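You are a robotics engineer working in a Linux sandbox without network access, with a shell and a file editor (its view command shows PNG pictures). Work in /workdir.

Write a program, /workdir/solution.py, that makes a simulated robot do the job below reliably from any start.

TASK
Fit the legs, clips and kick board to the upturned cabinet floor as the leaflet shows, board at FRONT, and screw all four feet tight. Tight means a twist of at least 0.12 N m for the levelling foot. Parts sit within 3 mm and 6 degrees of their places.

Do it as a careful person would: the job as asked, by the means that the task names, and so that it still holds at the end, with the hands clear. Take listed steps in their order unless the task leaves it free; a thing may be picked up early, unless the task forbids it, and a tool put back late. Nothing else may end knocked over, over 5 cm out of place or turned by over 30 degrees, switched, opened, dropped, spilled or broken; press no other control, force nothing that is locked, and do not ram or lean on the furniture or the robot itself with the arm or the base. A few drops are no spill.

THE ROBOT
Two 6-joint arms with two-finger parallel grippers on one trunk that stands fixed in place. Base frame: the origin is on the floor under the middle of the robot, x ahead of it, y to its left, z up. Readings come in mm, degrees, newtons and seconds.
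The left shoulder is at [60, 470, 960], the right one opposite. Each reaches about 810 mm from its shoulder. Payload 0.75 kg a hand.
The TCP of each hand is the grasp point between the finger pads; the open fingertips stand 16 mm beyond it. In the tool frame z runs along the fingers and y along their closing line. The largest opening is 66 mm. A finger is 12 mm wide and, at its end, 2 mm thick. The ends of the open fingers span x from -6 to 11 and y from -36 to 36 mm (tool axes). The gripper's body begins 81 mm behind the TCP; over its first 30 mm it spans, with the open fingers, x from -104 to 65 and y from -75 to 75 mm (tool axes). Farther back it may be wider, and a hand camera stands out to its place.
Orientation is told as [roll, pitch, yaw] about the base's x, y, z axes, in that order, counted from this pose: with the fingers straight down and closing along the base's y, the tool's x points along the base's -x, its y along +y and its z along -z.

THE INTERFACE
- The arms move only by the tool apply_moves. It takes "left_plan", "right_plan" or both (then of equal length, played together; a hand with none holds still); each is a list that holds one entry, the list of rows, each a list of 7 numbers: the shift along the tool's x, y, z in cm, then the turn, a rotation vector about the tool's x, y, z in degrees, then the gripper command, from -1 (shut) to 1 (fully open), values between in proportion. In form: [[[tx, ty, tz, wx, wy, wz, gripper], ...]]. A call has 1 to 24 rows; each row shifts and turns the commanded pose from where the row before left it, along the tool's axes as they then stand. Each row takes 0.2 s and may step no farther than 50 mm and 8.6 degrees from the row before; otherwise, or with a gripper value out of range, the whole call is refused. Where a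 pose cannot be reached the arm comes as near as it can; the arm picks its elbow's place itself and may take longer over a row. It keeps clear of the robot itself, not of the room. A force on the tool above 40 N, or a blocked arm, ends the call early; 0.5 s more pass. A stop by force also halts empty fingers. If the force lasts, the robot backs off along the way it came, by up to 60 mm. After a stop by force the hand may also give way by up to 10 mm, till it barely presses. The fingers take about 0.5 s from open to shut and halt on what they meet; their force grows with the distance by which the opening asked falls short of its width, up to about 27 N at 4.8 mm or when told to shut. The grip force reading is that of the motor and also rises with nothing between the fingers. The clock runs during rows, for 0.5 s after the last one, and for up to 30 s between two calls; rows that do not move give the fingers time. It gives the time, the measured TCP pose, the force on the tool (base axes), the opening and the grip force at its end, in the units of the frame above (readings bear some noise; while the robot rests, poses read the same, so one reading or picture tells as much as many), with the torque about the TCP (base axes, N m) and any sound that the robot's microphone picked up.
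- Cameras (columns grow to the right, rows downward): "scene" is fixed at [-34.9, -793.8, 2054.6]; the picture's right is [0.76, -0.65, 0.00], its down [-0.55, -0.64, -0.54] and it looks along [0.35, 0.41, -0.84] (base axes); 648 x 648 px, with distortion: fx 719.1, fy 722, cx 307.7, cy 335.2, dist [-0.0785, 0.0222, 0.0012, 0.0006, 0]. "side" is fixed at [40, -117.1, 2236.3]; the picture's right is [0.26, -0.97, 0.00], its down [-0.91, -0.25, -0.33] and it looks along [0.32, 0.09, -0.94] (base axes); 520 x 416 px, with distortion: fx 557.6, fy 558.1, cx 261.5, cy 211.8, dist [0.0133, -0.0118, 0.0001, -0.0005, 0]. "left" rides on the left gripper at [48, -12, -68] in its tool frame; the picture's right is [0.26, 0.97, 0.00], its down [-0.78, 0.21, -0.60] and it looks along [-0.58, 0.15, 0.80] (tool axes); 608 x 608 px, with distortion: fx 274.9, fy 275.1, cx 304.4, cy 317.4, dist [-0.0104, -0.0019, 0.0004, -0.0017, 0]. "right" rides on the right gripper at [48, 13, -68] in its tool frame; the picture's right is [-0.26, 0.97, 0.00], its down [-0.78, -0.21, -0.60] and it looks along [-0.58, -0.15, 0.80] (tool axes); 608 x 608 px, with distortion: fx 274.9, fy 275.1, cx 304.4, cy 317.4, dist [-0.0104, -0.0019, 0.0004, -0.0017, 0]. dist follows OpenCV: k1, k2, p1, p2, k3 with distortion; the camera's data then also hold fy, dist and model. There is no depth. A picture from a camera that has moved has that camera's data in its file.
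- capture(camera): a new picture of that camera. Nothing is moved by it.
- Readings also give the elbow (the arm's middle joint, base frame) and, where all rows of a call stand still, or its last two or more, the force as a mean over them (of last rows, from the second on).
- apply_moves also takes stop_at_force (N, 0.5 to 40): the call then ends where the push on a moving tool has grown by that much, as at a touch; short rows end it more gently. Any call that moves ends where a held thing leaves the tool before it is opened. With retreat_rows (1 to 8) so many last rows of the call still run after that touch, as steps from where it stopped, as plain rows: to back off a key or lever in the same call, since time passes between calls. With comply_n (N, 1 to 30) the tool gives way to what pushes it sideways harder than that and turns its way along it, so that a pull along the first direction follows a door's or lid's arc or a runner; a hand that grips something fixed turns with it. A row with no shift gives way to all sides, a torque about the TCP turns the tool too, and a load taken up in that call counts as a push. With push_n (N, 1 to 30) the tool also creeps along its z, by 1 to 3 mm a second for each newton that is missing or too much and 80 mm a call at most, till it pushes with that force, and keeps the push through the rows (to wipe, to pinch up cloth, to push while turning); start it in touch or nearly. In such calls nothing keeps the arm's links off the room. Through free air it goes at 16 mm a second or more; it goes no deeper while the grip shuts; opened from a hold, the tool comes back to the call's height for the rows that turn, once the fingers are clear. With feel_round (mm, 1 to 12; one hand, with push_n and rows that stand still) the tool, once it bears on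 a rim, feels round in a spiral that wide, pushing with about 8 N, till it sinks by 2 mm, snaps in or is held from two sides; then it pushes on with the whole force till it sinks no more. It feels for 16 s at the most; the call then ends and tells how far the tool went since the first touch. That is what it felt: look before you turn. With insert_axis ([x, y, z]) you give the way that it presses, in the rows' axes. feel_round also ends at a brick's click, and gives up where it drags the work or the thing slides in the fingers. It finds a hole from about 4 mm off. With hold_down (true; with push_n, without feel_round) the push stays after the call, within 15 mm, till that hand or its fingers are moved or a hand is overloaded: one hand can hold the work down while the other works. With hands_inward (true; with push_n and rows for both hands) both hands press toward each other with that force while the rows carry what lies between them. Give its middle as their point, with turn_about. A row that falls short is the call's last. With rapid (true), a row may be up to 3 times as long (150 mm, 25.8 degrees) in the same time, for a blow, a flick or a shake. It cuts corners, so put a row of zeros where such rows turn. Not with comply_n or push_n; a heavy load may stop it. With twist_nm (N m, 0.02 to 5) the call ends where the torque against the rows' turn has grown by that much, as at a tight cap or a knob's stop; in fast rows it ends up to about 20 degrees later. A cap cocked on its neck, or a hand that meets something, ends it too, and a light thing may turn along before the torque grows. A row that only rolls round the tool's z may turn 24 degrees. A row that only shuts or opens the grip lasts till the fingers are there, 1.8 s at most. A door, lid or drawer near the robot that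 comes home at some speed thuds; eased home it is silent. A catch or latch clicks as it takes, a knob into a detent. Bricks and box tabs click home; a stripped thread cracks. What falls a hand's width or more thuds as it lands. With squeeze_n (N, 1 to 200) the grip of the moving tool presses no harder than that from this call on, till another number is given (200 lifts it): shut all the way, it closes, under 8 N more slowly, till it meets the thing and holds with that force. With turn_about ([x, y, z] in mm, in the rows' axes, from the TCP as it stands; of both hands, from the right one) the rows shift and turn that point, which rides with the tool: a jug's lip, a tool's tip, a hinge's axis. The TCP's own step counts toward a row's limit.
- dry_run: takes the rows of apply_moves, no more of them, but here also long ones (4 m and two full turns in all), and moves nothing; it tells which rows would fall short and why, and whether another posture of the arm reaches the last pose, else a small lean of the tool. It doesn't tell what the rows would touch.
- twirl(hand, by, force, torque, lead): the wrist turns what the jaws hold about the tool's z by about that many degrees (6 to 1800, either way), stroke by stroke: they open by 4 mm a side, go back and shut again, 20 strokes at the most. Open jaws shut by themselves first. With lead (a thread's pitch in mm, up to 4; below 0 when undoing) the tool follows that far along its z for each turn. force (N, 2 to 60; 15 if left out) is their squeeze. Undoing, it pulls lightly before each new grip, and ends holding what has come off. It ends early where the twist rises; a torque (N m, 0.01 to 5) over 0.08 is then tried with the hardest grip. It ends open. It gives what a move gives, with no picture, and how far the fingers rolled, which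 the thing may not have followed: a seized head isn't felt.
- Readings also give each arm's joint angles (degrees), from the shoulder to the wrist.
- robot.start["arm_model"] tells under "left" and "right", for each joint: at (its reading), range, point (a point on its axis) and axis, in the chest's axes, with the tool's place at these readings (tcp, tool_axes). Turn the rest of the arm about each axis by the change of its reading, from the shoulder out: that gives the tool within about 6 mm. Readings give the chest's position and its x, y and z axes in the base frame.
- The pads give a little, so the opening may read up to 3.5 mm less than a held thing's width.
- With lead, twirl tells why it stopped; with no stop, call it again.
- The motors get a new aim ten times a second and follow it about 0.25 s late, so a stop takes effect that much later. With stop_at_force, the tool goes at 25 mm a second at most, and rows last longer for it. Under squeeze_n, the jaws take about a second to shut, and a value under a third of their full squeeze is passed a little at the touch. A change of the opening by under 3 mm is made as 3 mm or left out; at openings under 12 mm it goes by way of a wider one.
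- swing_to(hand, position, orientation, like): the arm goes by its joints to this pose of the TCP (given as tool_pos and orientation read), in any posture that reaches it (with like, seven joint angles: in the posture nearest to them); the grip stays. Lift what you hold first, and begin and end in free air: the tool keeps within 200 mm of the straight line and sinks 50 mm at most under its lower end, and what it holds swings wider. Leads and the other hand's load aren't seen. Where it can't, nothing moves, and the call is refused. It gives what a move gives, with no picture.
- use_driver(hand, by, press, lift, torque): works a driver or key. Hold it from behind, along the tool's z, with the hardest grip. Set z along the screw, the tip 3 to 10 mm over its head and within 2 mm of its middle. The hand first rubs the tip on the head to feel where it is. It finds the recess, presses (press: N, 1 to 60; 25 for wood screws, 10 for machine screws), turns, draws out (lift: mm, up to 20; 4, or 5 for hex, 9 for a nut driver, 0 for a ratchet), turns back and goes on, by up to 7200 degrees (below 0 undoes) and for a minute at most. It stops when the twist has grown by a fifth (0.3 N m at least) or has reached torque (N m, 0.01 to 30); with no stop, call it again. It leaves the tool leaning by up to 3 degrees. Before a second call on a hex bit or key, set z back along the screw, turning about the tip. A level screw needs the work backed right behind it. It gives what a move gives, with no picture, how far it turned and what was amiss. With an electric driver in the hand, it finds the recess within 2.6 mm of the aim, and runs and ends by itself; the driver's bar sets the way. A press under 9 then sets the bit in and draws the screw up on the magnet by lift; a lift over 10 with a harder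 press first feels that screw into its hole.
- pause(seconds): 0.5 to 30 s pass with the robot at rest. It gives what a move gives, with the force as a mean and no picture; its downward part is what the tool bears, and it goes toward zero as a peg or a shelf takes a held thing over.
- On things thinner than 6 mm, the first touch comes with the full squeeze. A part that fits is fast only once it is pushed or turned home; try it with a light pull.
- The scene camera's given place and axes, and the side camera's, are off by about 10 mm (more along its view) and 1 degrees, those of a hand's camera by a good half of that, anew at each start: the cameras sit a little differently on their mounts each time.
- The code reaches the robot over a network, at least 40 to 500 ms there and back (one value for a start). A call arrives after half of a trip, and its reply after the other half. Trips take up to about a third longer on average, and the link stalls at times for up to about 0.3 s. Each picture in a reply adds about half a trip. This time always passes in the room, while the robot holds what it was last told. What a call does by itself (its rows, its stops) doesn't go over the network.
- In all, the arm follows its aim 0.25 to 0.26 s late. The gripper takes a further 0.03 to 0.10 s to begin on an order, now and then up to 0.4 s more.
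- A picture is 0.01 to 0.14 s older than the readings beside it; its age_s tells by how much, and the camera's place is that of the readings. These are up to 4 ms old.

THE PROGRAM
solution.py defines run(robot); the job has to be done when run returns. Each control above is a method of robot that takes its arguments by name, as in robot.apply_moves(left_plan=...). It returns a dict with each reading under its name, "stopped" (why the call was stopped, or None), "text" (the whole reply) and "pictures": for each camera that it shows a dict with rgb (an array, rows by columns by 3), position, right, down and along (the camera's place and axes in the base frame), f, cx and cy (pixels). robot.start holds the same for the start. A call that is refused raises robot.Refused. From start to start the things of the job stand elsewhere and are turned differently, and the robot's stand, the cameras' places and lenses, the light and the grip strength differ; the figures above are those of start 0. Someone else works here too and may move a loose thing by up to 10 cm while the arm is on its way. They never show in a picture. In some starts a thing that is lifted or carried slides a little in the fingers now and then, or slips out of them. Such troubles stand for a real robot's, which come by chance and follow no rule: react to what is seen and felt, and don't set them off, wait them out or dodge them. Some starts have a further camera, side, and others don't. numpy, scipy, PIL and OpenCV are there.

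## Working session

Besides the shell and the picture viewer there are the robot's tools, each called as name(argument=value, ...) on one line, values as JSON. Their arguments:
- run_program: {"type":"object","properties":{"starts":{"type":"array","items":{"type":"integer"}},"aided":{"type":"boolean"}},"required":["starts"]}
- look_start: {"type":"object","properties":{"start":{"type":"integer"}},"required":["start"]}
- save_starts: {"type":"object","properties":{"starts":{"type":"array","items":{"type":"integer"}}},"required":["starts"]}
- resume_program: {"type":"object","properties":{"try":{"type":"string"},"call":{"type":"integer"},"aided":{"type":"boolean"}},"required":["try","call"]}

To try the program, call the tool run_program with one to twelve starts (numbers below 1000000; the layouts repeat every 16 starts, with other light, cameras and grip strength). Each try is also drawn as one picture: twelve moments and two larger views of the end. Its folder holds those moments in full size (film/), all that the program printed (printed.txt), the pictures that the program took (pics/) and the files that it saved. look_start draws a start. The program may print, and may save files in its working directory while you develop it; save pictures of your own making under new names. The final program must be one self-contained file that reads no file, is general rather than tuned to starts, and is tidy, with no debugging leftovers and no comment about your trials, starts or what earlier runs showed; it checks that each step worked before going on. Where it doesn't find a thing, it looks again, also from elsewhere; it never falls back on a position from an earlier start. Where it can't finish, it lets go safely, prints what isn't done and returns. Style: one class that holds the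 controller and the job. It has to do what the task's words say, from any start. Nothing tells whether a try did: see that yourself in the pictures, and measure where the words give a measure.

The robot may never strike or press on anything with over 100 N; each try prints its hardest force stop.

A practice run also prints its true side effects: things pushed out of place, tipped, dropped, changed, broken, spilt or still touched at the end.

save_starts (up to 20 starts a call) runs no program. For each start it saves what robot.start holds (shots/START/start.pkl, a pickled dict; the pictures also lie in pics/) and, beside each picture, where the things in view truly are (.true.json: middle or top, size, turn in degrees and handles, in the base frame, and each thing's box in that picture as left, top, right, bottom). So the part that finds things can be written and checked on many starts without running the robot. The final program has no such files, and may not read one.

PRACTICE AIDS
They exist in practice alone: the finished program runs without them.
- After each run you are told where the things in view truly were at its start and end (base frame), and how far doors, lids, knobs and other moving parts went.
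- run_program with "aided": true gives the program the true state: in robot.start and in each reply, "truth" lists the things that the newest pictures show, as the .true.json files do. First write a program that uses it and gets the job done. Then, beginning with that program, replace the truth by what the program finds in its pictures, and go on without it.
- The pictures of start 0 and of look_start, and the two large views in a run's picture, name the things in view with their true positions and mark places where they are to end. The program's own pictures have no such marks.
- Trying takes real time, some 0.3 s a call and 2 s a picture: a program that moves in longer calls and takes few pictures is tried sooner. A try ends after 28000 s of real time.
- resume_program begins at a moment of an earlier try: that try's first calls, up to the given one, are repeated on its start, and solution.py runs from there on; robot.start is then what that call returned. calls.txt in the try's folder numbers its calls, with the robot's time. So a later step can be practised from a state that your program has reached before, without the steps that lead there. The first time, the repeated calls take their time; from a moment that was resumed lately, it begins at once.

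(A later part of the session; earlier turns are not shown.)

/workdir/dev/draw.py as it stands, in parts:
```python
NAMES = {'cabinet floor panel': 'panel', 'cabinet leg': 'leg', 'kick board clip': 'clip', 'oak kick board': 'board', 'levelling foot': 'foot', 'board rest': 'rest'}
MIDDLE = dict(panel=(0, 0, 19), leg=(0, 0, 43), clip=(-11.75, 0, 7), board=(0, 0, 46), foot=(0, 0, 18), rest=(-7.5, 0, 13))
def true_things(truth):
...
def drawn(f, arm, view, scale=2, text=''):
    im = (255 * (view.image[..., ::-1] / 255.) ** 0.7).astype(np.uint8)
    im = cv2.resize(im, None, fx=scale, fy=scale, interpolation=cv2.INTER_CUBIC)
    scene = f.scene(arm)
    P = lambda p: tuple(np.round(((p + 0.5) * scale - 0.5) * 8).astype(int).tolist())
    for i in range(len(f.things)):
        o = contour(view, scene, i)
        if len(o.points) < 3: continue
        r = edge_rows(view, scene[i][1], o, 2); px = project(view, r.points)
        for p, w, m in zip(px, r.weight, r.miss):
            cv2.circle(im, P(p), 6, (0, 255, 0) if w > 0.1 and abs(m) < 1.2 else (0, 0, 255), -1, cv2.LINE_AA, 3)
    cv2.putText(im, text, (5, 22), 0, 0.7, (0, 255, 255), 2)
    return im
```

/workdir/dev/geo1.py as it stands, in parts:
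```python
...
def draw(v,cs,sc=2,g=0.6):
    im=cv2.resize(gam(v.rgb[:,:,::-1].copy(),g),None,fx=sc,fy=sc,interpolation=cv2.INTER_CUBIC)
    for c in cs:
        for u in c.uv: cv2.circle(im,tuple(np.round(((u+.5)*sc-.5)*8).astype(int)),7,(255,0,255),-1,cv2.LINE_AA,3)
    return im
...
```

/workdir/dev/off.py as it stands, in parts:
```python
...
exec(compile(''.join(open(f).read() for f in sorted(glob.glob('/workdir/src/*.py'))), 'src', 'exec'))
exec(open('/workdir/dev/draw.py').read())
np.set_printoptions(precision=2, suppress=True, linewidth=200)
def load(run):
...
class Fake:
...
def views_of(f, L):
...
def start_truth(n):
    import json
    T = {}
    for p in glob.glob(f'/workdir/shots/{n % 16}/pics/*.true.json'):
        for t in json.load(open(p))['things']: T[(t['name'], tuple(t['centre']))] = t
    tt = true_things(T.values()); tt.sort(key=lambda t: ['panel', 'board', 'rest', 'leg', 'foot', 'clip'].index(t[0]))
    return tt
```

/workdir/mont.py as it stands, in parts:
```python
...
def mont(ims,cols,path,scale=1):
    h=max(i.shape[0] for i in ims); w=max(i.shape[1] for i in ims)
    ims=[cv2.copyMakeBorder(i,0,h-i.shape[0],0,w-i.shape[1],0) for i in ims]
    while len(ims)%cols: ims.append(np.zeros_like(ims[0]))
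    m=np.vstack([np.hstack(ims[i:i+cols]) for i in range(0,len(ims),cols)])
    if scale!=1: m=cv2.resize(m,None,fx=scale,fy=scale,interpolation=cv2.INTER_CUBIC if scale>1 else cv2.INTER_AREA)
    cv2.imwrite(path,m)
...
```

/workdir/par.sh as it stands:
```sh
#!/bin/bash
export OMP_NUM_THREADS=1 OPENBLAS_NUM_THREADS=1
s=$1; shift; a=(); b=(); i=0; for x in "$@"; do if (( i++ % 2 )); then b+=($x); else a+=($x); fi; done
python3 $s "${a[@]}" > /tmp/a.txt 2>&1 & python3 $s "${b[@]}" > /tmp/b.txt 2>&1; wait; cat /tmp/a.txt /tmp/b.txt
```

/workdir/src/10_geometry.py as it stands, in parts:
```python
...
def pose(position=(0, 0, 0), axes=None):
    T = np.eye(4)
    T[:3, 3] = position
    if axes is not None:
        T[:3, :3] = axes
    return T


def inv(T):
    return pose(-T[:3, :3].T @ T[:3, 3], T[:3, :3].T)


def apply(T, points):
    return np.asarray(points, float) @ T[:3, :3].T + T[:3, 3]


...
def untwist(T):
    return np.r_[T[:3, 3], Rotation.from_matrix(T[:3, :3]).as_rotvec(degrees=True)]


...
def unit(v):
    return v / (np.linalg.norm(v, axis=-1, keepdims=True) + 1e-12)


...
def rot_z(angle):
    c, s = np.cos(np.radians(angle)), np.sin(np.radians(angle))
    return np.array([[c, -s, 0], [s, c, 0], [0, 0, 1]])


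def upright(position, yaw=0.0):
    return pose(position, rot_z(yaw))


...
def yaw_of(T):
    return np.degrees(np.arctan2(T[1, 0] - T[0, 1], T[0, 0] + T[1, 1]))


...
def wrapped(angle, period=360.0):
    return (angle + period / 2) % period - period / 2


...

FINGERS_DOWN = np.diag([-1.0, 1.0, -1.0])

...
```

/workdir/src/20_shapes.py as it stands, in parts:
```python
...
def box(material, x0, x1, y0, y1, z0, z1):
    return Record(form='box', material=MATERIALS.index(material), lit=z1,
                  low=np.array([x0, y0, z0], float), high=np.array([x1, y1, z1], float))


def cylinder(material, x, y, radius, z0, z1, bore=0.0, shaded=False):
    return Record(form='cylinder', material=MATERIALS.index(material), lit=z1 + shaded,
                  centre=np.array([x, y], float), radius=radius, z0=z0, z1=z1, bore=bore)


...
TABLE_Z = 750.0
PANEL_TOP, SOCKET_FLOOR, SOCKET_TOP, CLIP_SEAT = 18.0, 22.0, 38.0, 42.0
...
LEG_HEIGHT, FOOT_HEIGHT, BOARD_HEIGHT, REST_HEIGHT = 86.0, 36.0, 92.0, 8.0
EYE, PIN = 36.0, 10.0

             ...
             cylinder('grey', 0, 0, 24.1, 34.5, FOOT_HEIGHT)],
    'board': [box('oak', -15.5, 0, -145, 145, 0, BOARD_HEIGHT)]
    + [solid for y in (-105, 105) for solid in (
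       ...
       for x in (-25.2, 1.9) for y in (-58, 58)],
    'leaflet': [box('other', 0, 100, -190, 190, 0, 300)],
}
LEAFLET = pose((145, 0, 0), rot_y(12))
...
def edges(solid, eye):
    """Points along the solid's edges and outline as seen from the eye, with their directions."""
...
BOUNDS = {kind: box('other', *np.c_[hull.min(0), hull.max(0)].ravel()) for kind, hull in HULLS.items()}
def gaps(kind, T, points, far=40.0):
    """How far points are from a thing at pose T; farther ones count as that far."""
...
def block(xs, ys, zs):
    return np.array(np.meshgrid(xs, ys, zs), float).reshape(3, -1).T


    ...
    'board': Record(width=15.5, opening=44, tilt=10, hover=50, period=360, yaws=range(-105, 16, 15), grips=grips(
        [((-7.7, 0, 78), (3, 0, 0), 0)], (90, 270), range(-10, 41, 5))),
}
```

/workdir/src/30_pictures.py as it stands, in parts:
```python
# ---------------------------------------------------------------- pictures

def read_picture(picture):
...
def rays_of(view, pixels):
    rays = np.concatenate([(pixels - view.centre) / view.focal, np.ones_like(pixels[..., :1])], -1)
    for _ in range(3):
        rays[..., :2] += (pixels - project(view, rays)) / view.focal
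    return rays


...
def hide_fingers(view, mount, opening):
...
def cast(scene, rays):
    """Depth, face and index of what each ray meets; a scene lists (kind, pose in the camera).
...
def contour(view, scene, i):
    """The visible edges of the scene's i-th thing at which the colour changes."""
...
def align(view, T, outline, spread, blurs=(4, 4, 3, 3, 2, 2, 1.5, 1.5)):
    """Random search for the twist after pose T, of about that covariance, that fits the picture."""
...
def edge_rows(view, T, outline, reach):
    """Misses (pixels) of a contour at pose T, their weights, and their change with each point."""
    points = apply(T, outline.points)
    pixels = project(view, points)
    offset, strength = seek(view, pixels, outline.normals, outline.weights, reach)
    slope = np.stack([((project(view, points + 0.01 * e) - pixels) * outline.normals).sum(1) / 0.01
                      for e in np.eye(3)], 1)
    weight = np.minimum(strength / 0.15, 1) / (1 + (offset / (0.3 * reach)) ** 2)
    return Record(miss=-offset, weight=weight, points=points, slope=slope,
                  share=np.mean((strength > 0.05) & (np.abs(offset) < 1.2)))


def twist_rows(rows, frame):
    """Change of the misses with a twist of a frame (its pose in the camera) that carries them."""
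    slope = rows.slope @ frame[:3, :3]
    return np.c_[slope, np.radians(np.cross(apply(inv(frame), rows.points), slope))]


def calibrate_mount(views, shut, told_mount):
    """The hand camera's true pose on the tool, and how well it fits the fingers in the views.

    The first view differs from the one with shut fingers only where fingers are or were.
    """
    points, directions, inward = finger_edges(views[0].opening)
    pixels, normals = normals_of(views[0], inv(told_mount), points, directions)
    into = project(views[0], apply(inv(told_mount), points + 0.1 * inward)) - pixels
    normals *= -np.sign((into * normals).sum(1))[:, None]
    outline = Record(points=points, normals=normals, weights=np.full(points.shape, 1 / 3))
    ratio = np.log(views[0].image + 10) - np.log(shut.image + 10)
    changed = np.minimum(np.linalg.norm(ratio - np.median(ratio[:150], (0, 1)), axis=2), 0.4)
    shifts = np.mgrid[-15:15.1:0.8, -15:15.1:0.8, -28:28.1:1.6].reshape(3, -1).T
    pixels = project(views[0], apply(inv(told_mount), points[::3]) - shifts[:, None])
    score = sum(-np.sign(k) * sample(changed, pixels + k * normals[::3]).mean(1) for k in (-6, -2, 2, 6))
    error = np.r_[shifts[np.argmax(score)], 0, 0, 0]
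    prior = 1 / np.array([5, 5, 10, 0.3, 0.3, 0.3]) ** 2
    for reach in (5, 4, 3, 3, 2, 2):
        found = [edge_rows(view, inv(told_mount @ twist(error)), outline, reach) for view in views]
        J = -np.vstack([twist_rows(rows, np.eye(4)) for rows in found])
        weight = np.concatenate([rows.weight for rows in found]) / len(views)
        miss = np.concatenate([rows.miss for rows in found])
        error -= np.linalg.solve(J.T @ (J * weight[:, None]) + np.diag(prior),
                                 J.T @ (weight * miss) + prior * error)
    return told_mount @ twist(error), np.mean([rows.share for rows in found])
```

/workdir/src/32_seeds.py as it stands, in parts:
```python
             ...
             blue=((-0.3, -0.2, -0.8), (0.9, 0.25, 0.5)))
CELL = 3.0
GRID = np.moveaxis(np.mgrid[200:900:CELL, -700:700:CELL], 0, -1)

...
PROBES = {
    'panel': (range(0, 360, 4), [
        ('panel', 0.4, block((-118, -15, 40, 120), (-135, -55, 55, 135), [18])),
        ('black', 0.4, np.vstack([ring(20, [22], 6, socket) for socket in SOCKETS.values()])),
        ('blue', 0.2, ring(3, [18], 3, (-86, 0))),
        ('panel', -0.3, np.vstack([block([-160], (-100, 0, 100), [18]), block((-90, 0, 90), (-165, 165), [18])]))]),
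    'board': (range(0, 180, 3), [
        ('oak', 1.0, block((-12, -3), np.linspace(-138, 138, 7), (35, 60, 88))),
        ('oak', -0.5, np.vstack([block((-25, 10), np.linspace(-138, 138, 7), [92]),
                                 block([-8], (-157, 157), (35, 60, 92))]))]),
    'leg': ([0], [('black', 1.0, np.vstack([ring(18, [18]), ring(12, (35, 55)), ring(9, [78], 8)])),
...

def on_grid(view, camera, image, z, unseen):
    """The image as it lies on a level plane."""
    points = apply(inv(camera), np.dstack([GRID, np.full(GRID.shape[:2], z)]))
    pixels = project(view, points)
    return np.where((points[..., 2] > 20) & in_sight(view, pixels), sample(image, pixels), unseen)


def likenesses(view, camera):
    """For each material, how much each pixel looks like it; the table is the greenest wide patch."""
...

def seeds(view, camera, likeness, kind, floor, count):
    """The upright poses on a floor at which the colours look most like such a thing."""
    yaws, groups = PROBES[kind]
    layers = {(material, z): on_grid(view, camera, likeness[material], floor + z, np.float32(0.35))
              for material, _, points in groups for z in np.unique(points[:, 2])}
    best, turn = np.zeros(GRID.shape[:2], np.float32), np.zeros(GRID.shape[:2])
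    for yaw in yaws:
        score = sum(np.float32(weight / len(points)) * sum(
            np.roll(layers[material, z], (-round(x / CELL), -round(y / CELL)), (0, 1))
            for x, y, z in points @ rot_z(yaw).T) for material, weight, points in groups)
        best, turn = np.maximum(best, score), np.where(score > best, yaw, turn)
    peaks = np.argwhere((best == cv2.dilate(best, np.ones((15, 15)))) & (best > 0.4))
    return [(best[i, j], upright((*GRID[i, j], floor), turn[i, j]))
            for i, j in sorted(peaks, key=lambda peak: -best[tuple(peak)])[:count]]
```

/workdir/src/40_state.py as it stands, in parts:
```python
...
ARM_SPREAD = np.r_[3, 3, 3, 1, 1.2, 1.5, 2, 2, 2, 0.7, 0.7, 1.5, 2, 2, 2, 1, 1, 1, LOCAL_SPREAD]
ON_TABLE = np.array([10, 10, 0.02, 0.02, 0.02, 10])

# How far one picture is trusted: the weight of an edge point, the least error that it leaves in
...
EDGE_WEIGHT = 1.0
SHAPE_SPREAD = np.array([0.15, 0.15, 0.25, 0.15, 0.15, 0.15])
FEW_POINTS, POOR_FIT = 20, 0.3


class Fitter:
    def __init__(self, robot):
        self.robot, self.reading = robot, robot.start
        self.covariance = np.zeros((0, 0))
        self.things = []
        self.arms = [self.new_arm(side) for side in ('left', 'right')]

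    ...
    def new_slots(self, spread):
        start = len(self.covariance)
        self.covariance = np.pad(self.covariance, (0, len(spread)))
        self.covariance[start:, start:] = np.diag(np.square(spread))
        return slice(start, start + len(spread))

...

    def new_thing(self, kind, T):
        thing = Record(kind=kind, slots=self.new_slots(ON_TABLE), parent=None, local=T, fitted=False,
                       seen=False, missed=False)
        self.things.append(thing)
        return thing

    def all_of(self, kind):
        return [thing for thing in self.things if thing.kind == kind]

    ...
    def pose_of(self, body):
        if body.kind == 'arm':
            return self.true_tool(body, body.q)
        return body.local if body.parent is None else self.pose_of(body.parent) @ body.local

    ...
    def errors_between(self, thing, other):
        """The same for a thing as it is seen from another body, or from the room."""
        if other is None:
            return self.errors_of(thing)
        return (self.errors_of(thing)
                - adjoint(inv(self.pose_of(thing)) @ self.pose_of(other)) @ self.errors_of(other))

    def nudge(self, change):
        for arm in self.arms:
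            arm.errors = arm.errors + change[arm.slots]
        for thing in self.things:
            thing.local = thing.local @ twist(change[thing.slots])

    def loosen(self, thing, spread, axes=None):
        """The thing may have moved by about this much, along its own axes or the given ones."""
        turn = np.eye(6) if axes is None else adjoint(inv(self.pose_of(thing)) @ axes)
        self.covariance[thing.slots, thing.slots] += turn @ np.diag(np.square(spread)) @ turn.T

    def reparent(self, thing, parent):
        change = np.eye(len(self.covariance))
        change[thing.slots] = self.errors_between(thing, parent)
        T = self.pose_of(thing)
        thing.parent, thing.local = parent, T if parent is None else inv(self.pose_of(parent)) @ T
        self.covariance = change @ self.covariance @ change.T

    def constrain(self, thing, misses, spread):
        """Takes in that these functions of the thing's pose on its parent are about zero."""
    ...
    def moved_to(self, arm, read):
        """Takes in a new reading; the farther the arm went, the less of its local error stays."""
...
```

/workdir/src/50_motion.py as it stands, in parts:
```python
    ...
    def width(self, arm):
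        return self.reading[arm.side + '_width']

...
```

```bash
cd /workdir && python3 - <<'E'
p='src/20_shapes.py'; s=open(p).read()
a=s.index("    'board': [box('oak'"); b=s.index("    'leaflet':")
s=s[:a]+"""    'board': [box('oak', -7.75, 7.75, -145, 145, 0, BOARD_HEIGHT)]
    + [solid for y in (-105, 105) for solid in (
        box('steel', 7.75, 9.25, y - 11.3, y + 11.3, 45.6, 64.2),
        box('steel', 7.75, 21.45, y - 8, y + 8, 38.7, 46.4),
        cylinder('steel', PIN, y, 2.7, 28.3, 38.7))],
    'rest': [box('panel', -32, 32, -75, 75, 0, REST_HEIGHT)]
    + [box('panel', x - 4.15, x + 4.15, y - 13, y + 13, REST_HEIGHT, 25.4)
       for x in (-13.55, 13.55) for y in (-58, 58)],
"""+s[b:]
s=s.replace("EYE, PIN = 36.0, 10.0","EYE, PIN = 36.0, 17.75")
s=s.replace("[((-7.7, 0, 78), (3, 0, 0), 0)]","[((0, 0, 78), (3, 0, 0), 0)]")
open(p,'w').write(s)
p='dev/draw.py'; s=open(p).read()
s=s.replace("board=(0, 0, 46)","board=(7.75, 0, 46)").replace("rest=(-7.5, 0, 13)","rest=(0, 0, 13)").replace("for p, w, m in zip(px, r.weight, r.miss):","for p, ok in zip(px, r.fits):").replace("if w > 0.1 and abs(m) < 1.2 else","if ok else")
open(p,'w').write(s)

p='src/30_pictures.py'; s=open(p).read()
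a=s.index("    weight = np.minimum(strength / 0.15, 1)"); b=s.index("def twist_rows")
s=s[:a]+"""    weight = np.minimum(strength / 0.15, 1) / (1 + (offset / (0.3 * reach)) ** 2)
    fits = (strength > 0.05) & (np.abs(offset) < np.clip(0.45 * view.focal[0] / points[:, 2], 1.1, 2))
    return Record(miss=-offset, weight=weight, points=points, slope=slope, fits=fits)


"""+s[b:]
s=s.replace("np.mean([rows.share for rows in found])","np.mean([rows.fits for rows in found])")
open(p,'w').write(s)

p='src/32_seeds.py'; s=open(p).read()
s=s.replace("block((-12, -3), np.linspace(-138, 138, 7), (35, 60, 88))","block((-4, 4), np.linspace(-138, 138, 7), (40, 65, 95))")
s=s.replace("block((-25, 10), np.linspace(-138, 138, 7), [92])","block((-18, 18), np.linspace(-138, 138, 7), [95])").replace("block([-8], (-157, 157), (35, 60, 92))","block([0], (-157, 157), (40, 65, 95))")
a=s.index("def seeds(")
s=s[:a]+'''def covered(view, scene):
    """The pixels at which the scene's things stand."""
    rows, columns = view.hidden.shape
    pixels = np.moveaxis(np.mgrid[2:rows:4, 2:columns:4][::-1], 0, -1).astype(float)
    index = cast(scene, rays_of(view, pixels.reshape(-1, 2)))[2].reshape(pixels.shape[:2])
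    return cv2.resize((index >= 0).astype(np.uint8), (columns, rows), interpolation=cv2.INTER_NEAREST) > 0


def seeds(view, camera, likeness, kind, floor):
    """The upright poses at which the colours look most like such a thing; floor holds the grid's heights."""
    yaws, groups = PROBES[kind]
    layers = {(material, z): on_grid(view, camera, likeness[material], floor + z, UNSEEN)
              for material, _, points in groups for z in np.unique(points[:, 2])}
    best, turn = np.zeros(floor.shape, np.float32), np.zeros(floor.shape)
    for yaw in yaws:
        score = sum(np.float32(weight / len(points)) * sum(
            np.roll(layers[material, z], (-round(x / CELL), -round(y / CELL)), (0, 1))
            for x, y, z in points @ rot_z(yaw).T) for material, weight, points in groups)
        best, turn = np.maximum(best, score), np.where(score > best, yaw, turn)
    peaks = np.argwhere((best == cv2.dilate(best, np.ones((15, 15)))) & (best > 0.42))
    return [upright((*GRID[i, j], floor[i, j]), turn[i, j])
            for i, j in sorted(peaks, key=lambda peak: -best[tuple(peak)])]


'''
s=s.replace("CELL = 3.0\n","UNSEEN, CELL = np.float32(0.3), 3.0\n")
s=s.replace("np.dstack([GRID, np.full(GRID.shape[:2], z)])","np.dstack([GRID, z + 0 * GRID[..., 0]])")
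open(p,'w').write(s)

p='src/40_state.py'; s=open(p).read()
s=s.replace('''    def new_thing(self, kind, T):
        thing = Record(kind=kind, slots=self.new_slots(ON_TABLE), parent=None, local=T, fitted=False,
                       seen=False, missed=False)
        self.things.append(thing)
        return thing
''','''    def new_thing(self, kind, T, spread, parent=None):
        """A thing at pose T on its parent: the room (None), the panel or an arm."""
        thing = Record(kind=kind, slots=self.new_slots(spread), parent=parent, local=T, fitted=False,
                       share=0.0, points=0, doubt=0)
        self.things.append(thing)
        return thing

    def forget(self, thing):
        self.things = [other for other in self.things if other is not thing]

    def snapshot(self):
        return (self.covariance.copy(), list(self.things),
                [(body, dict(vars(body))) for body in self.arms + self.things])

    def restore(self, snapshot):
        self.covariance, self.things = snapshot[0].copy(), list(snapshot[1])
        for body, fields in snapshot[2]:
            vars(body).update(fields)
''')
s=s.replace("ON_TABLE = np.array([10, 10, 0.02, 0.02, 0.02, 10])\n","")
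s=s.replace("FEW_POINTS, POOR_FIT = 20, 0.3\n","""FEW_POINTS, POOR_FIT, GOOD_FIT = 20, 0.35, 0.68

# How many things of each kind there are, in the order in which they are looked for.
COUNTS = dict(panel=1, board=1, leg=4, foot=4, clip=2)

# By how much a thing may have moved: unnoticed between two looks, when pushed, and when it slid
# in the fingers (along the tool's axes).
AT_REST, PUSHED = (0.1, 0.1, 0, 0, 0, 0.05), (7, 7, 0, 0, 0, 4)
HELD, SLID = (0.1, 0.02, 0.1, 0.05, 0.2, 0.05), (4, 0.2, 4, 0.5, 8, 0.5)
""")
s=s.replace("        self.things = []\n        self.arms","        self.things, self.bare = [], np.zeros(GRID.shape[:2], np.uint8)\n        self.arms")
open(p,'w').write(s)
E
cat > src/60_seeing.py <<'E'

    # ------------------------------------------------------------ seeing

    def capture(self, arm):
        view = read_picture(self.robot.capture(camera=arm.side)['pictures'][arm.side])
        view.read, view.opening = view.told @ inv(arm.told_mount), self.width(arm)
        return view

    def camera(self, arm):
        return self.pose_of(arm) @ arm.mount

    def scene(self, arm, things=None):
        back = inv(self.camera(arm))
        return [(thing.kind, back @ self.pose_of(thing)) for thing in (self.things if things is None else things)]

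    def outline(self, arm, view, thing):
        """The thing's pose in the camera and its visible edges."""
        others = [other for other in self.things
                  if other is not thing and (other.fitted or other.doubt == 0)]
        scene = self.scene(arm, [thing] + others) + [('table', inv(self.camera(arm)) @ pose((0, 0, TABLE_Z)))]
        return scene[0][1], contour(view, scene, 0)

    def correct(self, arm, view, chosen):
        """Moves all poses until the outlines of the chosen things fit, and notes how well they do."""
        size = len(self.covariance)
        change, spread, visible = np.zeros(size), self.covariance, []
        for thing in chosen:
            T, outline = self.outline(arm, view, thing)
            thing.points = 0
            if len(outline.points) < FEW_POINTS:
                continue
            J, E = twist_rows(edge_rows(view, T, outline, 1), T), self.errors_between(thing, arm)
            visible.append(Record(thing=thing, errors=E))
            S = E @ spread @ E.T
            if np.mean((J @ S * J).sum(1)) > 1.5 ** 2:
                step, support = align(view, T, outline, 2 * S)
                if support > 0.25:
                    A = 30 * J.T @ J / len(J)
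                    gain = spread @ E.T @ np.linalg.solve(np.eye(6) + A @ S, A)
                    self.nudge(gain @ step)
                    change, spread = change + gain @ step, spread - gain @ E @ spread
        for k, reach in enumerate((4, 4, 3, 2.5, 2.5, 2.5)):
            information, pull = np.zeros((size, size)), np.zeros(size)
            for item, (_, T) in zip(visible, self.scene(arm, [item.thing for item in visible])):
                if k % 3 == 0:
                    item.outline, item.thing.points = self.outline(arm, view, item.thing)[1], 0
                if len(item.outline.points) >= FEW_POINTS:
                    rows, E = edge_rows(view, T, item.outline, reach), item.errors
                    J = twist_rows(rows, T)
                    weighted = J.T * rows.weight * EDGE_WEIGHT
                    limit = np.linalg.inv(np.eye(6) + weighted @ J * SHAPE_SPREAD ** 2)
                    information += E.T @ limit @ weighted @ J @ E
                    pull -= E.T @ limit @ weighted @ rows.miss
                    item.thing.share, item.thing.points = rows.fits.mean(), len(J)
            spread = np.linalg.solve(np.eye(size) + self.covariance @ information, self.covariance)
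            step = spread @ (pull + information @ change) - change
            self.nudge(step)
            change += step
        self.covariance = (spread + spread.T) / 2

    def fit(self, arm, view):
        """Corrects the filter by a picture, leaving out the things that don't fit it."""
        before, chosen, poor = self.snapshot(), self.things, []
        while True:
            self.correct(arm, view, chosen)
            worse = [(thing, thing.share, thing.points) for thing in chosen if self.missed(thing)]
            if not worse:
                return
            chosen, poor = [thing for thing in chosen if self.seen(thing)], poor + worse
            self.restore(before)
            for thing in self.things:
                thing.points = 0
            for thing, share, points in poor:
                thing.share, thing.points = share, points

    def seen(self, thing):
        return thing.points > 0 and thing.share >= POOR_FIT

    def missed(self, thing):
        return thing.points > 0 and thing.share < POOR_FIT

    def merit(self, arm, view, thing):
        """Edge points that fit count for a pose, and those that don't count against it."""
        T, outline = self.outline(arm, view, thing)
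        return (edge_rows(view, T, outline, 2.5).fits - 0.6).sum() if len(outline.points) else 0.0

    def spin(self, arm, view, thing):
        """Turns the thing about its own axis to where its edges fit best; True if it had to."""
        start, merits = thing.local, []
        for angle in SPINS[thing.kind]:
            thing.local = start @ upright((0, 0, 0), angle)
            merits.append(self.merit(arm, view, thing))
        best = np.argmax(merits) if max(merits) > merits[0] + 1 else 0
        thing.local = start @ upright((0, 0, 0), SPINS[thing.kind][best])
        if best:
            self.loosen(thing, (0.3, 0.3, 0, 0, 0, 3))
        return best > 0

    def floor(self):
        """The height of the table or the panel at each cell of the grid."""
        height = np.full(GRID.shape[:2], TABLE_Z)
        for panel in self.all_of('panel'):
            local = apply(inv(self.pose_of(panel)), np.dstack([GRID, height]))
            height[(np.abs(local[..., :2]) < BOUNDS['panel'].high[:2]).all(2)] += PANEL_TOP
        return height

    def try_seed(self, arm, view, kind, T):
        """Adds a thing near pose T if its outline fits the picture there."""
        before = self.snapshot()
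        thing = self.new_thing(kind, inv(self.pose_of(arm)) @ T, (3, 3, 3, 5, 5, 4), arm)
        self.loosen(thing, (0, 0, 25, 0, 0, 0), facing(T[:3, 3], self.camera(arm)[:3, 3]))
        self.reparent(thing, None)
        self.constrain(thing, lambda U: (U[2, 3] - T[2, 3], U[2, 0], U[2, 1]),
                       (6 if kind == 'board' else 0.05, 0.001, 0.001))
        prior = self.snapshot()
        self.correct(arm, view, [thing])
        if self.seen(thing) and self.spin(arm, view, thing):
            found = thing.local
            self.restore(prior)
            thing.local = upright(thing.local[:3, 3], yaw_of(found))
            self.correct(arm, view, [thing])
        log('    seed', kind, T[:2, 3], thing.share, thing.points)
        if thing.points >= 50 and thing.share > GOOD_FIT:
            return thing
        self.restore(before)

    def find(self, arm, view, kinds):
        """Looks for more things of these kinds; each takes the place of one that was missed."""
        likeness = likenesses(view, self.camera(arm))
        self.bare |= on_grid(view, self.camera(arm), likeness['table'], TABLE_Z, 0) > 0.7
        for kind in kinds:
            known = [thing for thing in self.things if thing.doubt == 0 and thing.kind != 'panel']
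            scene = self.scene(arm, known) + [('leaflet', T @ LEAFLET) for _, T in self.scene(arm, self.all_of('panel'))]
            if kind == 'board':
                scene += self.scene(arm, self.all_of('panel'))
            mask = covered(view, scene) & (kind != 'panel')
            masked = {material: np.where(mask, UNSEEN, image) for material, image in likeness.items()}
            floor = np.full(GRID.shape[:2], TABLE_Z) if kind in ('panel', 'board') else self.floor()
            for T in seeds(view, self.camera(arm), masked, kind, floor)[:COUNTS[kind] + 2]:
                if sum(thing.doubt == 0 for thing in self.all_of(kind)) >= COUNTS[kind] + (COUNTS[kind] > 1):
                    break
                if kind == 'panel' or self.may_stand(kind, T):
                    thing = self.try_seed(arm, view, kind, T)
                    if thing:
                        self.welcome(thing)

    def may_stand(self, kind, T):
        """Whether a part can be there: within reach, and not inside another one."""
        middle = apply(T, [(0, 0, 12)])
        return (min(np.linalg.norm(middle - arm.shoulder) for arm in self.arms) < 850
                and all(gaps(thing.kind, self.pose_of(thing), middle)[0] > 8
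                        for thing in self.things if thing.doubt == 0 and thing.kind != 'rest'))

    def welcome(self, thing):
        """Lets a newly found thing replace the nearest one of its kind that was missed."""
        T = self.pose_of(thing)
        rivals = sorted(((np.linalg.norm(self.pose_of(other)[:2, 3] - T[:2, 3]), k, other)
                         for k, other in enumerate(self.all_of(thing.kind)) if other.doubt and not other.fitted))
        if rivals and (rivals[0][0] < 30 or len(self.all_of(thing.kind)) > COUNTS[thing.kind]):
            for child in self.things:
                if child.parent is rivals[0][2]:
                    child.parent = thing
            self.forget(rivals[0][2])
        if thing.kind == 'board' and not self.all_of('rest'):
            rest = self.new_thing('rest', pose((0, 0, -REST_HEIGHT)), (1, 2, 0.1, 0, 0, 0.5), thing)
            self.reparent(rest, None)
            self.constrain(rest, lambda U: [U[2, 3] - TABLE_Z], [0.1])

    def study(self, arm, view, search=()):
        """Takes in a picture: follows the things that moved a little and looks for those that are gone."""
        self.moved_to(arm, view.read)
        hide_fingers(view, arm.mount, view.opening)
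        loose = [thing for thing in self.things if not thing.fitted]
        for thing in loose:
            self.loosen(thing, *((HELD, self.pose_of(arm)) if thing is arm.held else (AT_REST,)))
        prior = self.snapshot()
        self.fit(arm, view)
        for thing in [thing for thing in loose if thing.points >= 40 and thing.share < GOOD_FIT]:
            unmoved, share = self.snapshot(), thing.share
            self.restore(prior)
            self.loosen(thing, *((SLID, self.pose_of(arm)) if thing is arm.held else (PUSHED,)))
            loosened = self.snapshot()
            self.fit(arm, view)
            log('    again', thing.kind, share, thing.share)
            if thing.points >= 40 and thing.share > max(share + 0.15, 0.55):
                prior = loosened
            else:
                self.restore(unmoved)
        for thing in self.things:
            thing.doubt = 0 if self.seen(thing) else thing.doubt + (self.missed(thing) and thing.points >= 40)
        gone = {thing.kind for thing in loose if thing.doubt and thing.points and thing is not arm.held}
        kinds = [kind for kind in COUNTS if kind in gone or kind in search]
        if kinds:
            self.find(arm, view, kinds)

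    def look(self, arm, search=()):
        view = self.capture(arm)
        self.study(arm, view, search)
        return view
E
python3 - <<'E'
p='/workdir/src/10_geometry.py'; s=open(p).read()
s=s.replace('''FINGERS_DOWN =''','''def facing(position, target):
    """A pose whose z points at the target."""
    z = unit(target - position)
    x = unit(np.cross((0.01, 1, 0), z))
    return pose(position, np.c_[x, np.cross(z, x), z])


FINGERS_DOWN =''',1)
open(p,'w').write(s)
p='/workdir/src/32_seeds.py'; s=open(p).read()
s=s.replace('''

def on_grid(''','''
# The turns about its own axis among which a part's edges decide.
SPINS = dict(panel=[0], board=(0, 180), leg=range(0, 90, 5), foot=[0], clip=range(0, 360, 8))


def on_grid(''',1)
open(p,'w').write(s)
E
cat > dev/t12.py <<'E'
exec(open('/workdir/dev/off.py').read())
VERB='v' in sys.argv; sys.argv=[a for a in sys.argv if a!='v']
def log(*a):
    if VERB: print(*[round(x,2) if isinstance(x,float) else x for x in a])
for n in map(int,sys.argv[1:]):
    L=load(f'runs/007_start{n}'); f=Fitter(Fake(L)); V=views_of(f,L); tt=start_truth(n); t0=time.time(); out=''; ims=[]
    for arm in f.arms:
        vs=V[arm.side]; shut=vs.pop(1)
        arm.mount,sh=calibrate_mount(vs,shut,arm.told_mount)
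        for k,v in enumerate(vs):
            f.study(arm,v,[k for k in COUNTS if len(f.all_of(k))<COUNTS[k]]); out+=f'{len(f.things)} '
            log('view',arm.side,k,' '.join(f'{t.kind[0]}:{t.share:.2f}/{t.points}' for t in f.things if t.points)); ims.append(drawn(f,arm,v,1,f'{n} {arm.side}{k}'))
    mont(ims,4,f'v/s{n}.png')
    D=f.pose_of(f.panel)@inv(tt[0][1]) if f.all_of('panel') else np.eye(4)
    for th in f.things:
        c=[untwist(inv(D@T)@f.pose_of(th)) for k,T,_ in tt if k==th.kind]
        if not c: continue
        e=min(c,key=lambda e:np.linalg.norm(e[:3])); per={'leg':90,'foot':0.001}.get(th.kind,360)
        out+=f' {th.kind[0]}{np.linalg.norm(e[:3]):.0f}/{wrapped(e[5],per):.0f}'+('?' if th.doubt else '')
    print(n,f'{time.time()-t0:.0f}s',out,untwist(D)[[0,1,5]],flush=True)
E
python3 dev/t12.py v 1
```

```text
    seed panel [554.  65.] 0.95 547
    seed board [539. 290.] 0.79 113
    seed leg [371. -52.] 1.0 49
    seed leg [278. 101.] 0.11 74
    seed leg [629. -82.] 0.3 101
    seed leg [ 656. -166.] 0.26 77
    seed leg [ 635. -139.] 0.29 70
    seed leg [497. 179.] 0.3 47
    seed foot [293. 161.] 0.07 92
    seed foot [ 665. -118.] 0.71 96
    seed foot [296. 119.] 0.16 96
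    seed foot [ 671. -205.] 0.92 50
    seed foot [749. 584.] 0.32 85
    seed clip [458. 443.] 0.88 181
view left 0 p:0.95/547 b:0.79/113 f:0.71/96 f:0.92/50 c:0.88/181
    again board 0.43 0.43
    seed leg [503. 197.] 0.73 0
    seed clip [644. 371.] 0.81 144
view left 1 p:0.98/320 b:0.43/115 r:0.76/137 c:0.87/174 c:0.81/144
    seed foot [629. 578.] 0.38 105
view left 2 p:0.94/426 b:0.90/154 r:0.74/130 c:0.80/187 c:0.93/40
    again rest 0.66 0.48
view left 3 p:0.97/284 b:0.70/202 r:0.66/118 c:0.85/176 c:0.86/91
    seed leg [ 491. -220.] 1.0 80
    seed leg [395. -82.] 1.0 70
    seed leg [ 386. -184.] 1.0 53
    seed leg [ 503. -124.] 1.0 82
    seed foot [ 605. -121.] 0.85 59
    seed foot [ 593. -214.] 0.84 57
    seed foot [ 281. -172.] 0.19 78
    seed foot [ 431. -289.] 0.31 54
    seed foot [ 473. -337.] 0.0 61
    seed foot [ 479. -286.] 0.31 52
view right 0 p:0.97/349 f:0.71/72 f:0.84/80 l:1.00/80 l:1.00/70 l:1.00/53 l:1.00/82 f:0.85/59 f:0.84/57
view right 1 p:0.93/138 f:0.68/75 l:1.00/63 l:0.94/86 l:1.00/74 l:0.95/103 f:0.63/38
    again foot 0.64 0.7
view right 2 p:0.94/190 f:0.24/37 f:0.64/66 l:1.00/53 l:0.91/81 f:0.72/47
    again foot 0.66 0.73
view right 3 p:1.00/54 f:0.66/47 f:0.71/100 l:0.70/112 l:0.87/100 l:0.86/107 f:0.96/23 f:0.85/46
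1 13s 6 7 7 7 13 13 13 13  p0/0 b2/179 r1/179 f3/0 f1/0 c3/0 c2/-1 l1/35 l2/-23 l2/15 l1/2 f3/-0 f2/-0 [12.57  2.13 -0.31]
```

View /workdir/v/s1.png

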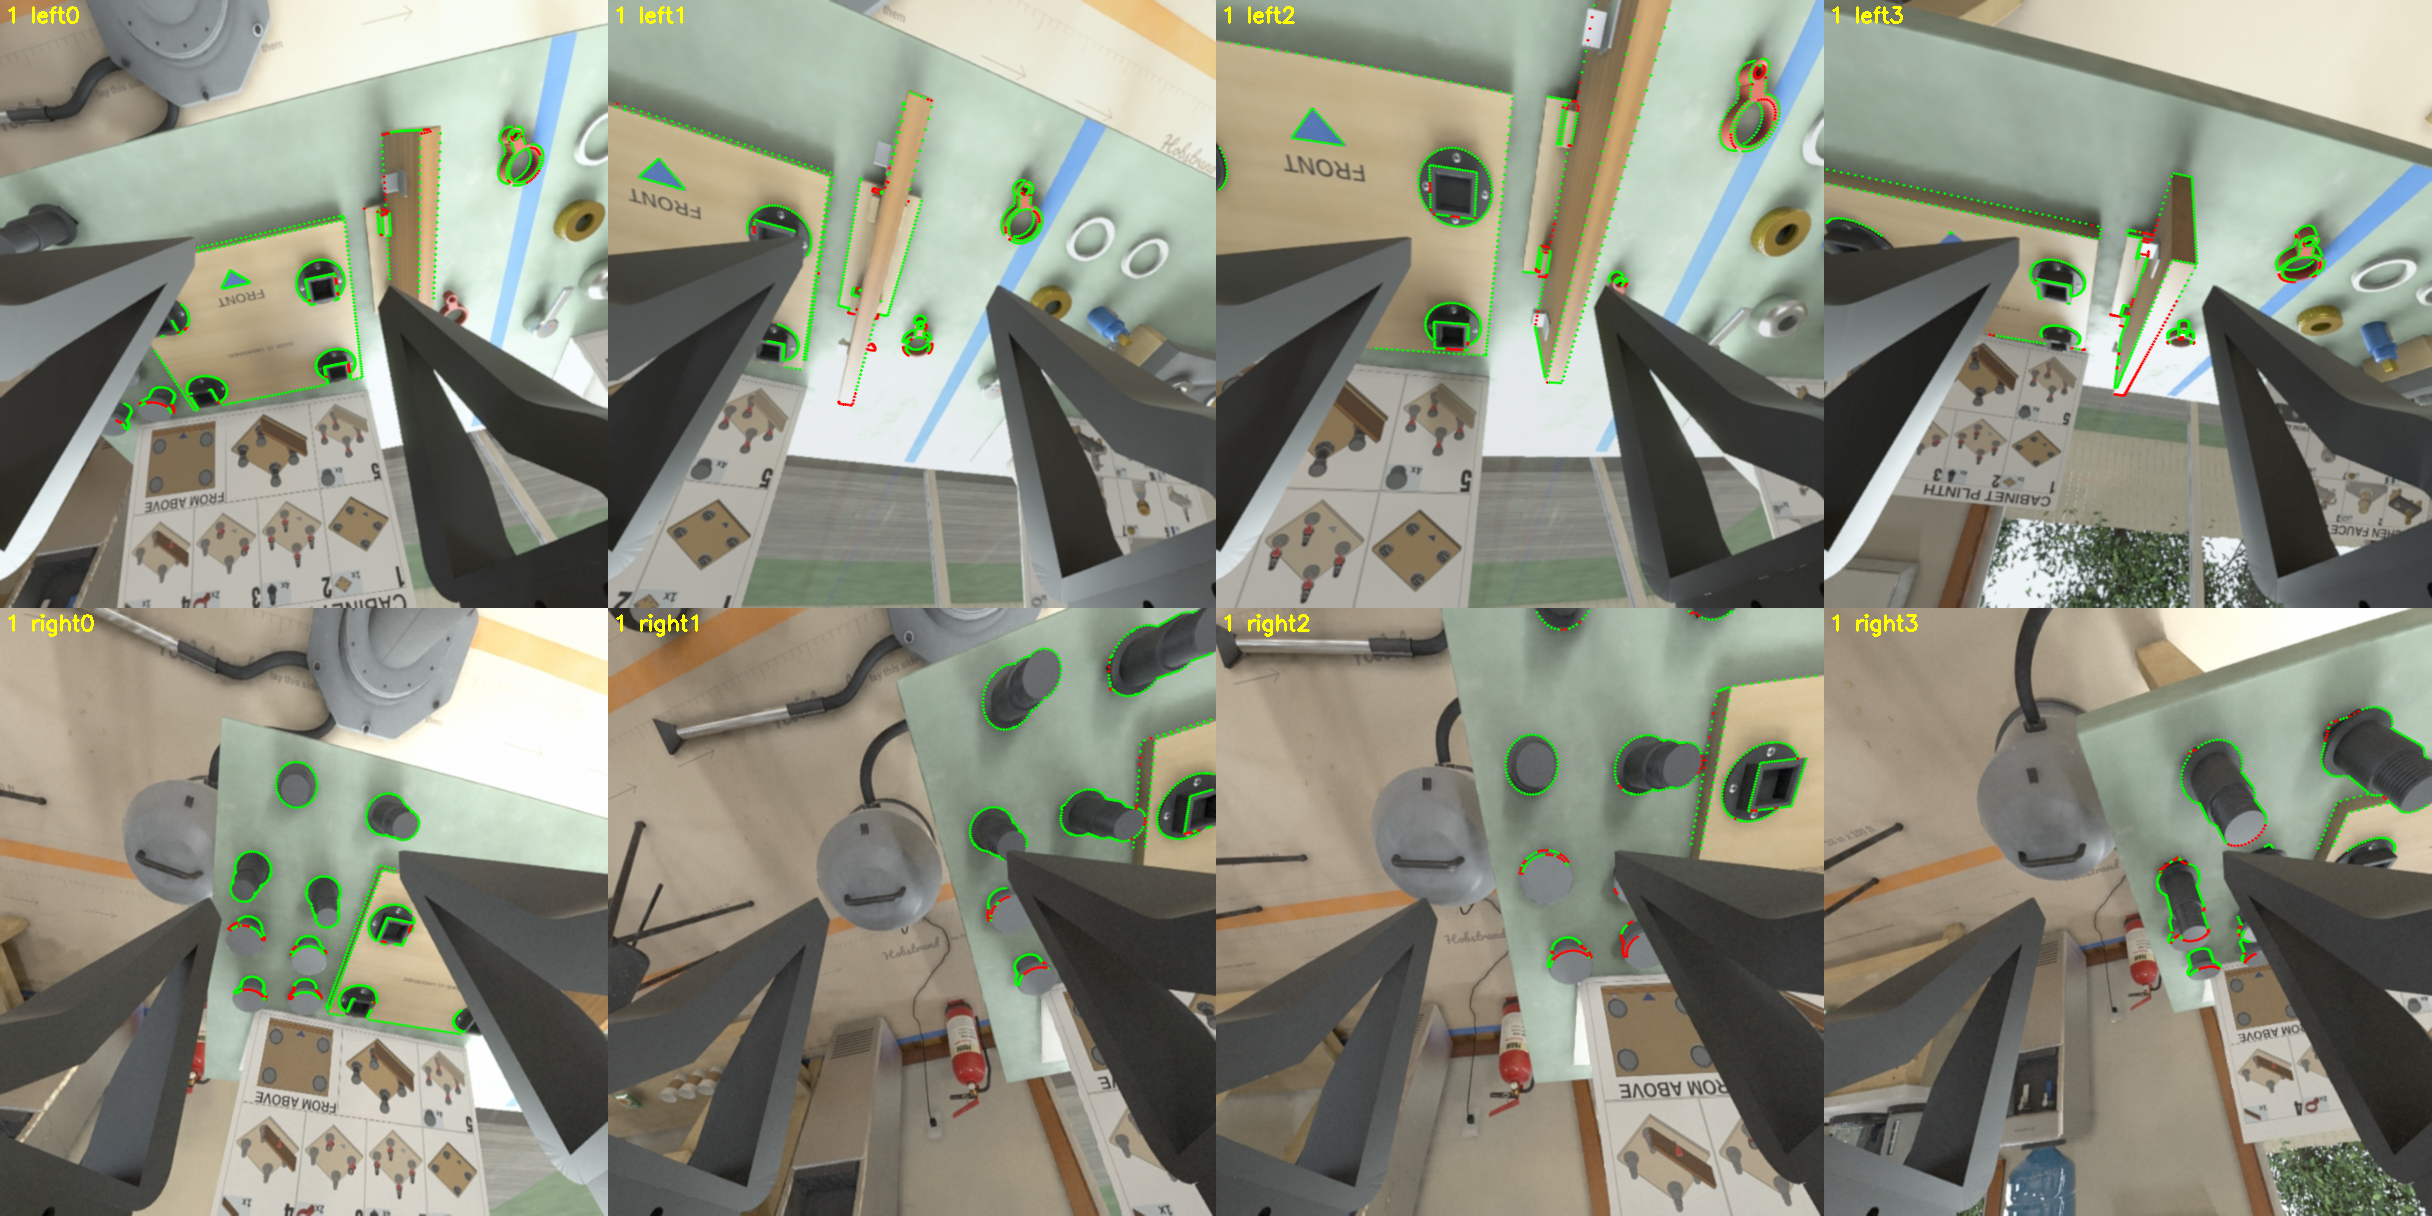

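```bash
cd /workdir && ./par.sh dev/t12.py 2 3 5 6 7 8 9 11 13 14 15
```

```text
2 12s 4 5 5 5 11 13 13 13  p0/0 b1/-0 r1/-0 c2/0 c1/0 l0/-20 l1/10 l1/-26 l0/-8 f1/-0 f1/0 f1/-0 f2/0 [ 7.49 -0.4   0.22]
5 14s 3 6 6 6 10 10 10 13  p0/0 f1/0 c1/1 b1/1 c1/1 l2/22 l1/-45 l2/-12 l2/21 f2/-0 f1/-0 f3/0 [-5.78 -4.98 -0.52]
7 12s 4 5 5 5 10 13 13 13  p0/0 b1/0 r2/0 c2/0 c2/1 l3/43 l3/-6 l2/-32 l2/42 f2/-0 f2/0 f2/0 f2/-0 [ 2.47 -0.47 -0.94]
9 13s 5 5 6 6 11 13 13 13  p0/0 b1/-1 r1/-1 f2/0 c2/0 c2/0 l1/-2 l1/2 l1/-4 l2/-3 f0/-0 f2/-0 f1/0 [-7.99 -7.29 -0.13]
13 12s 5 5 6 6 10 12 13 13  p0/0 b3/-0 r2/-0 f2/-0 c2/-1 c3/1 l2/-4 l2/-2 l2/-30 l1/24 f1/-0 f2/0 f3/0 [-6.13 -5.76  0.44]
15 12s 5 5 5 5 9 13 13 13  p0/0 b0/0 r1/0 c1/0 c1/1 l0/2 l1/35 l1/20 l1/40 f1/0 f1/-0 f0/-0 f1/0 [-0.96  0.73  0.62]
3 12s 5 6 6 6 12 13 13 13  p0/0 b1/-180 r1/-180 f2/-0 c2/0 c3/1 l3/-1 l2/-1 l1/14 l2/-30 f2/0 f3/0 f3/-0 [ 7.6  -0.37 -0.24]
6 14s 3 5 5 5 10 12 12 12  p0/0 c2/1 c1/-0 b1/-0 r1/-0 l3/-10 l4/-20 l2/0 l2/2 f1/-0 f3/-0 f5/-0 [-3.95  4.5  -0.57]
8 14s 4 5 5 5 11 12 13 13  p0/0 b1/-0 r1/-0 c1/1 c1/1 l2/0 l2/3 l1/-1 l1/1 f1/-0 f2/-0 f2/-0 f2/-0 [ 4.64  8.12 -0.71]
11 12s 2 3 5 5 11 11 12 12  p0/0 c3/-0 c4/-2 b3/-0 r1/-0 l3/43 l2/4 l2/3 l3/2 f2/0 f2/0 f3/-0 [ 5.89 -5.1  -0.74]
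14 11s 4 5 5 5 8 13 13 13  p0/0 b2/-0 r1/0 c3/-0 c2/-1 l1/4 l1/-8 l1/5 l1/6 f2/-0 f2/0 f2/0 f2/0 [ 0.85 -2.18  0.92]
```

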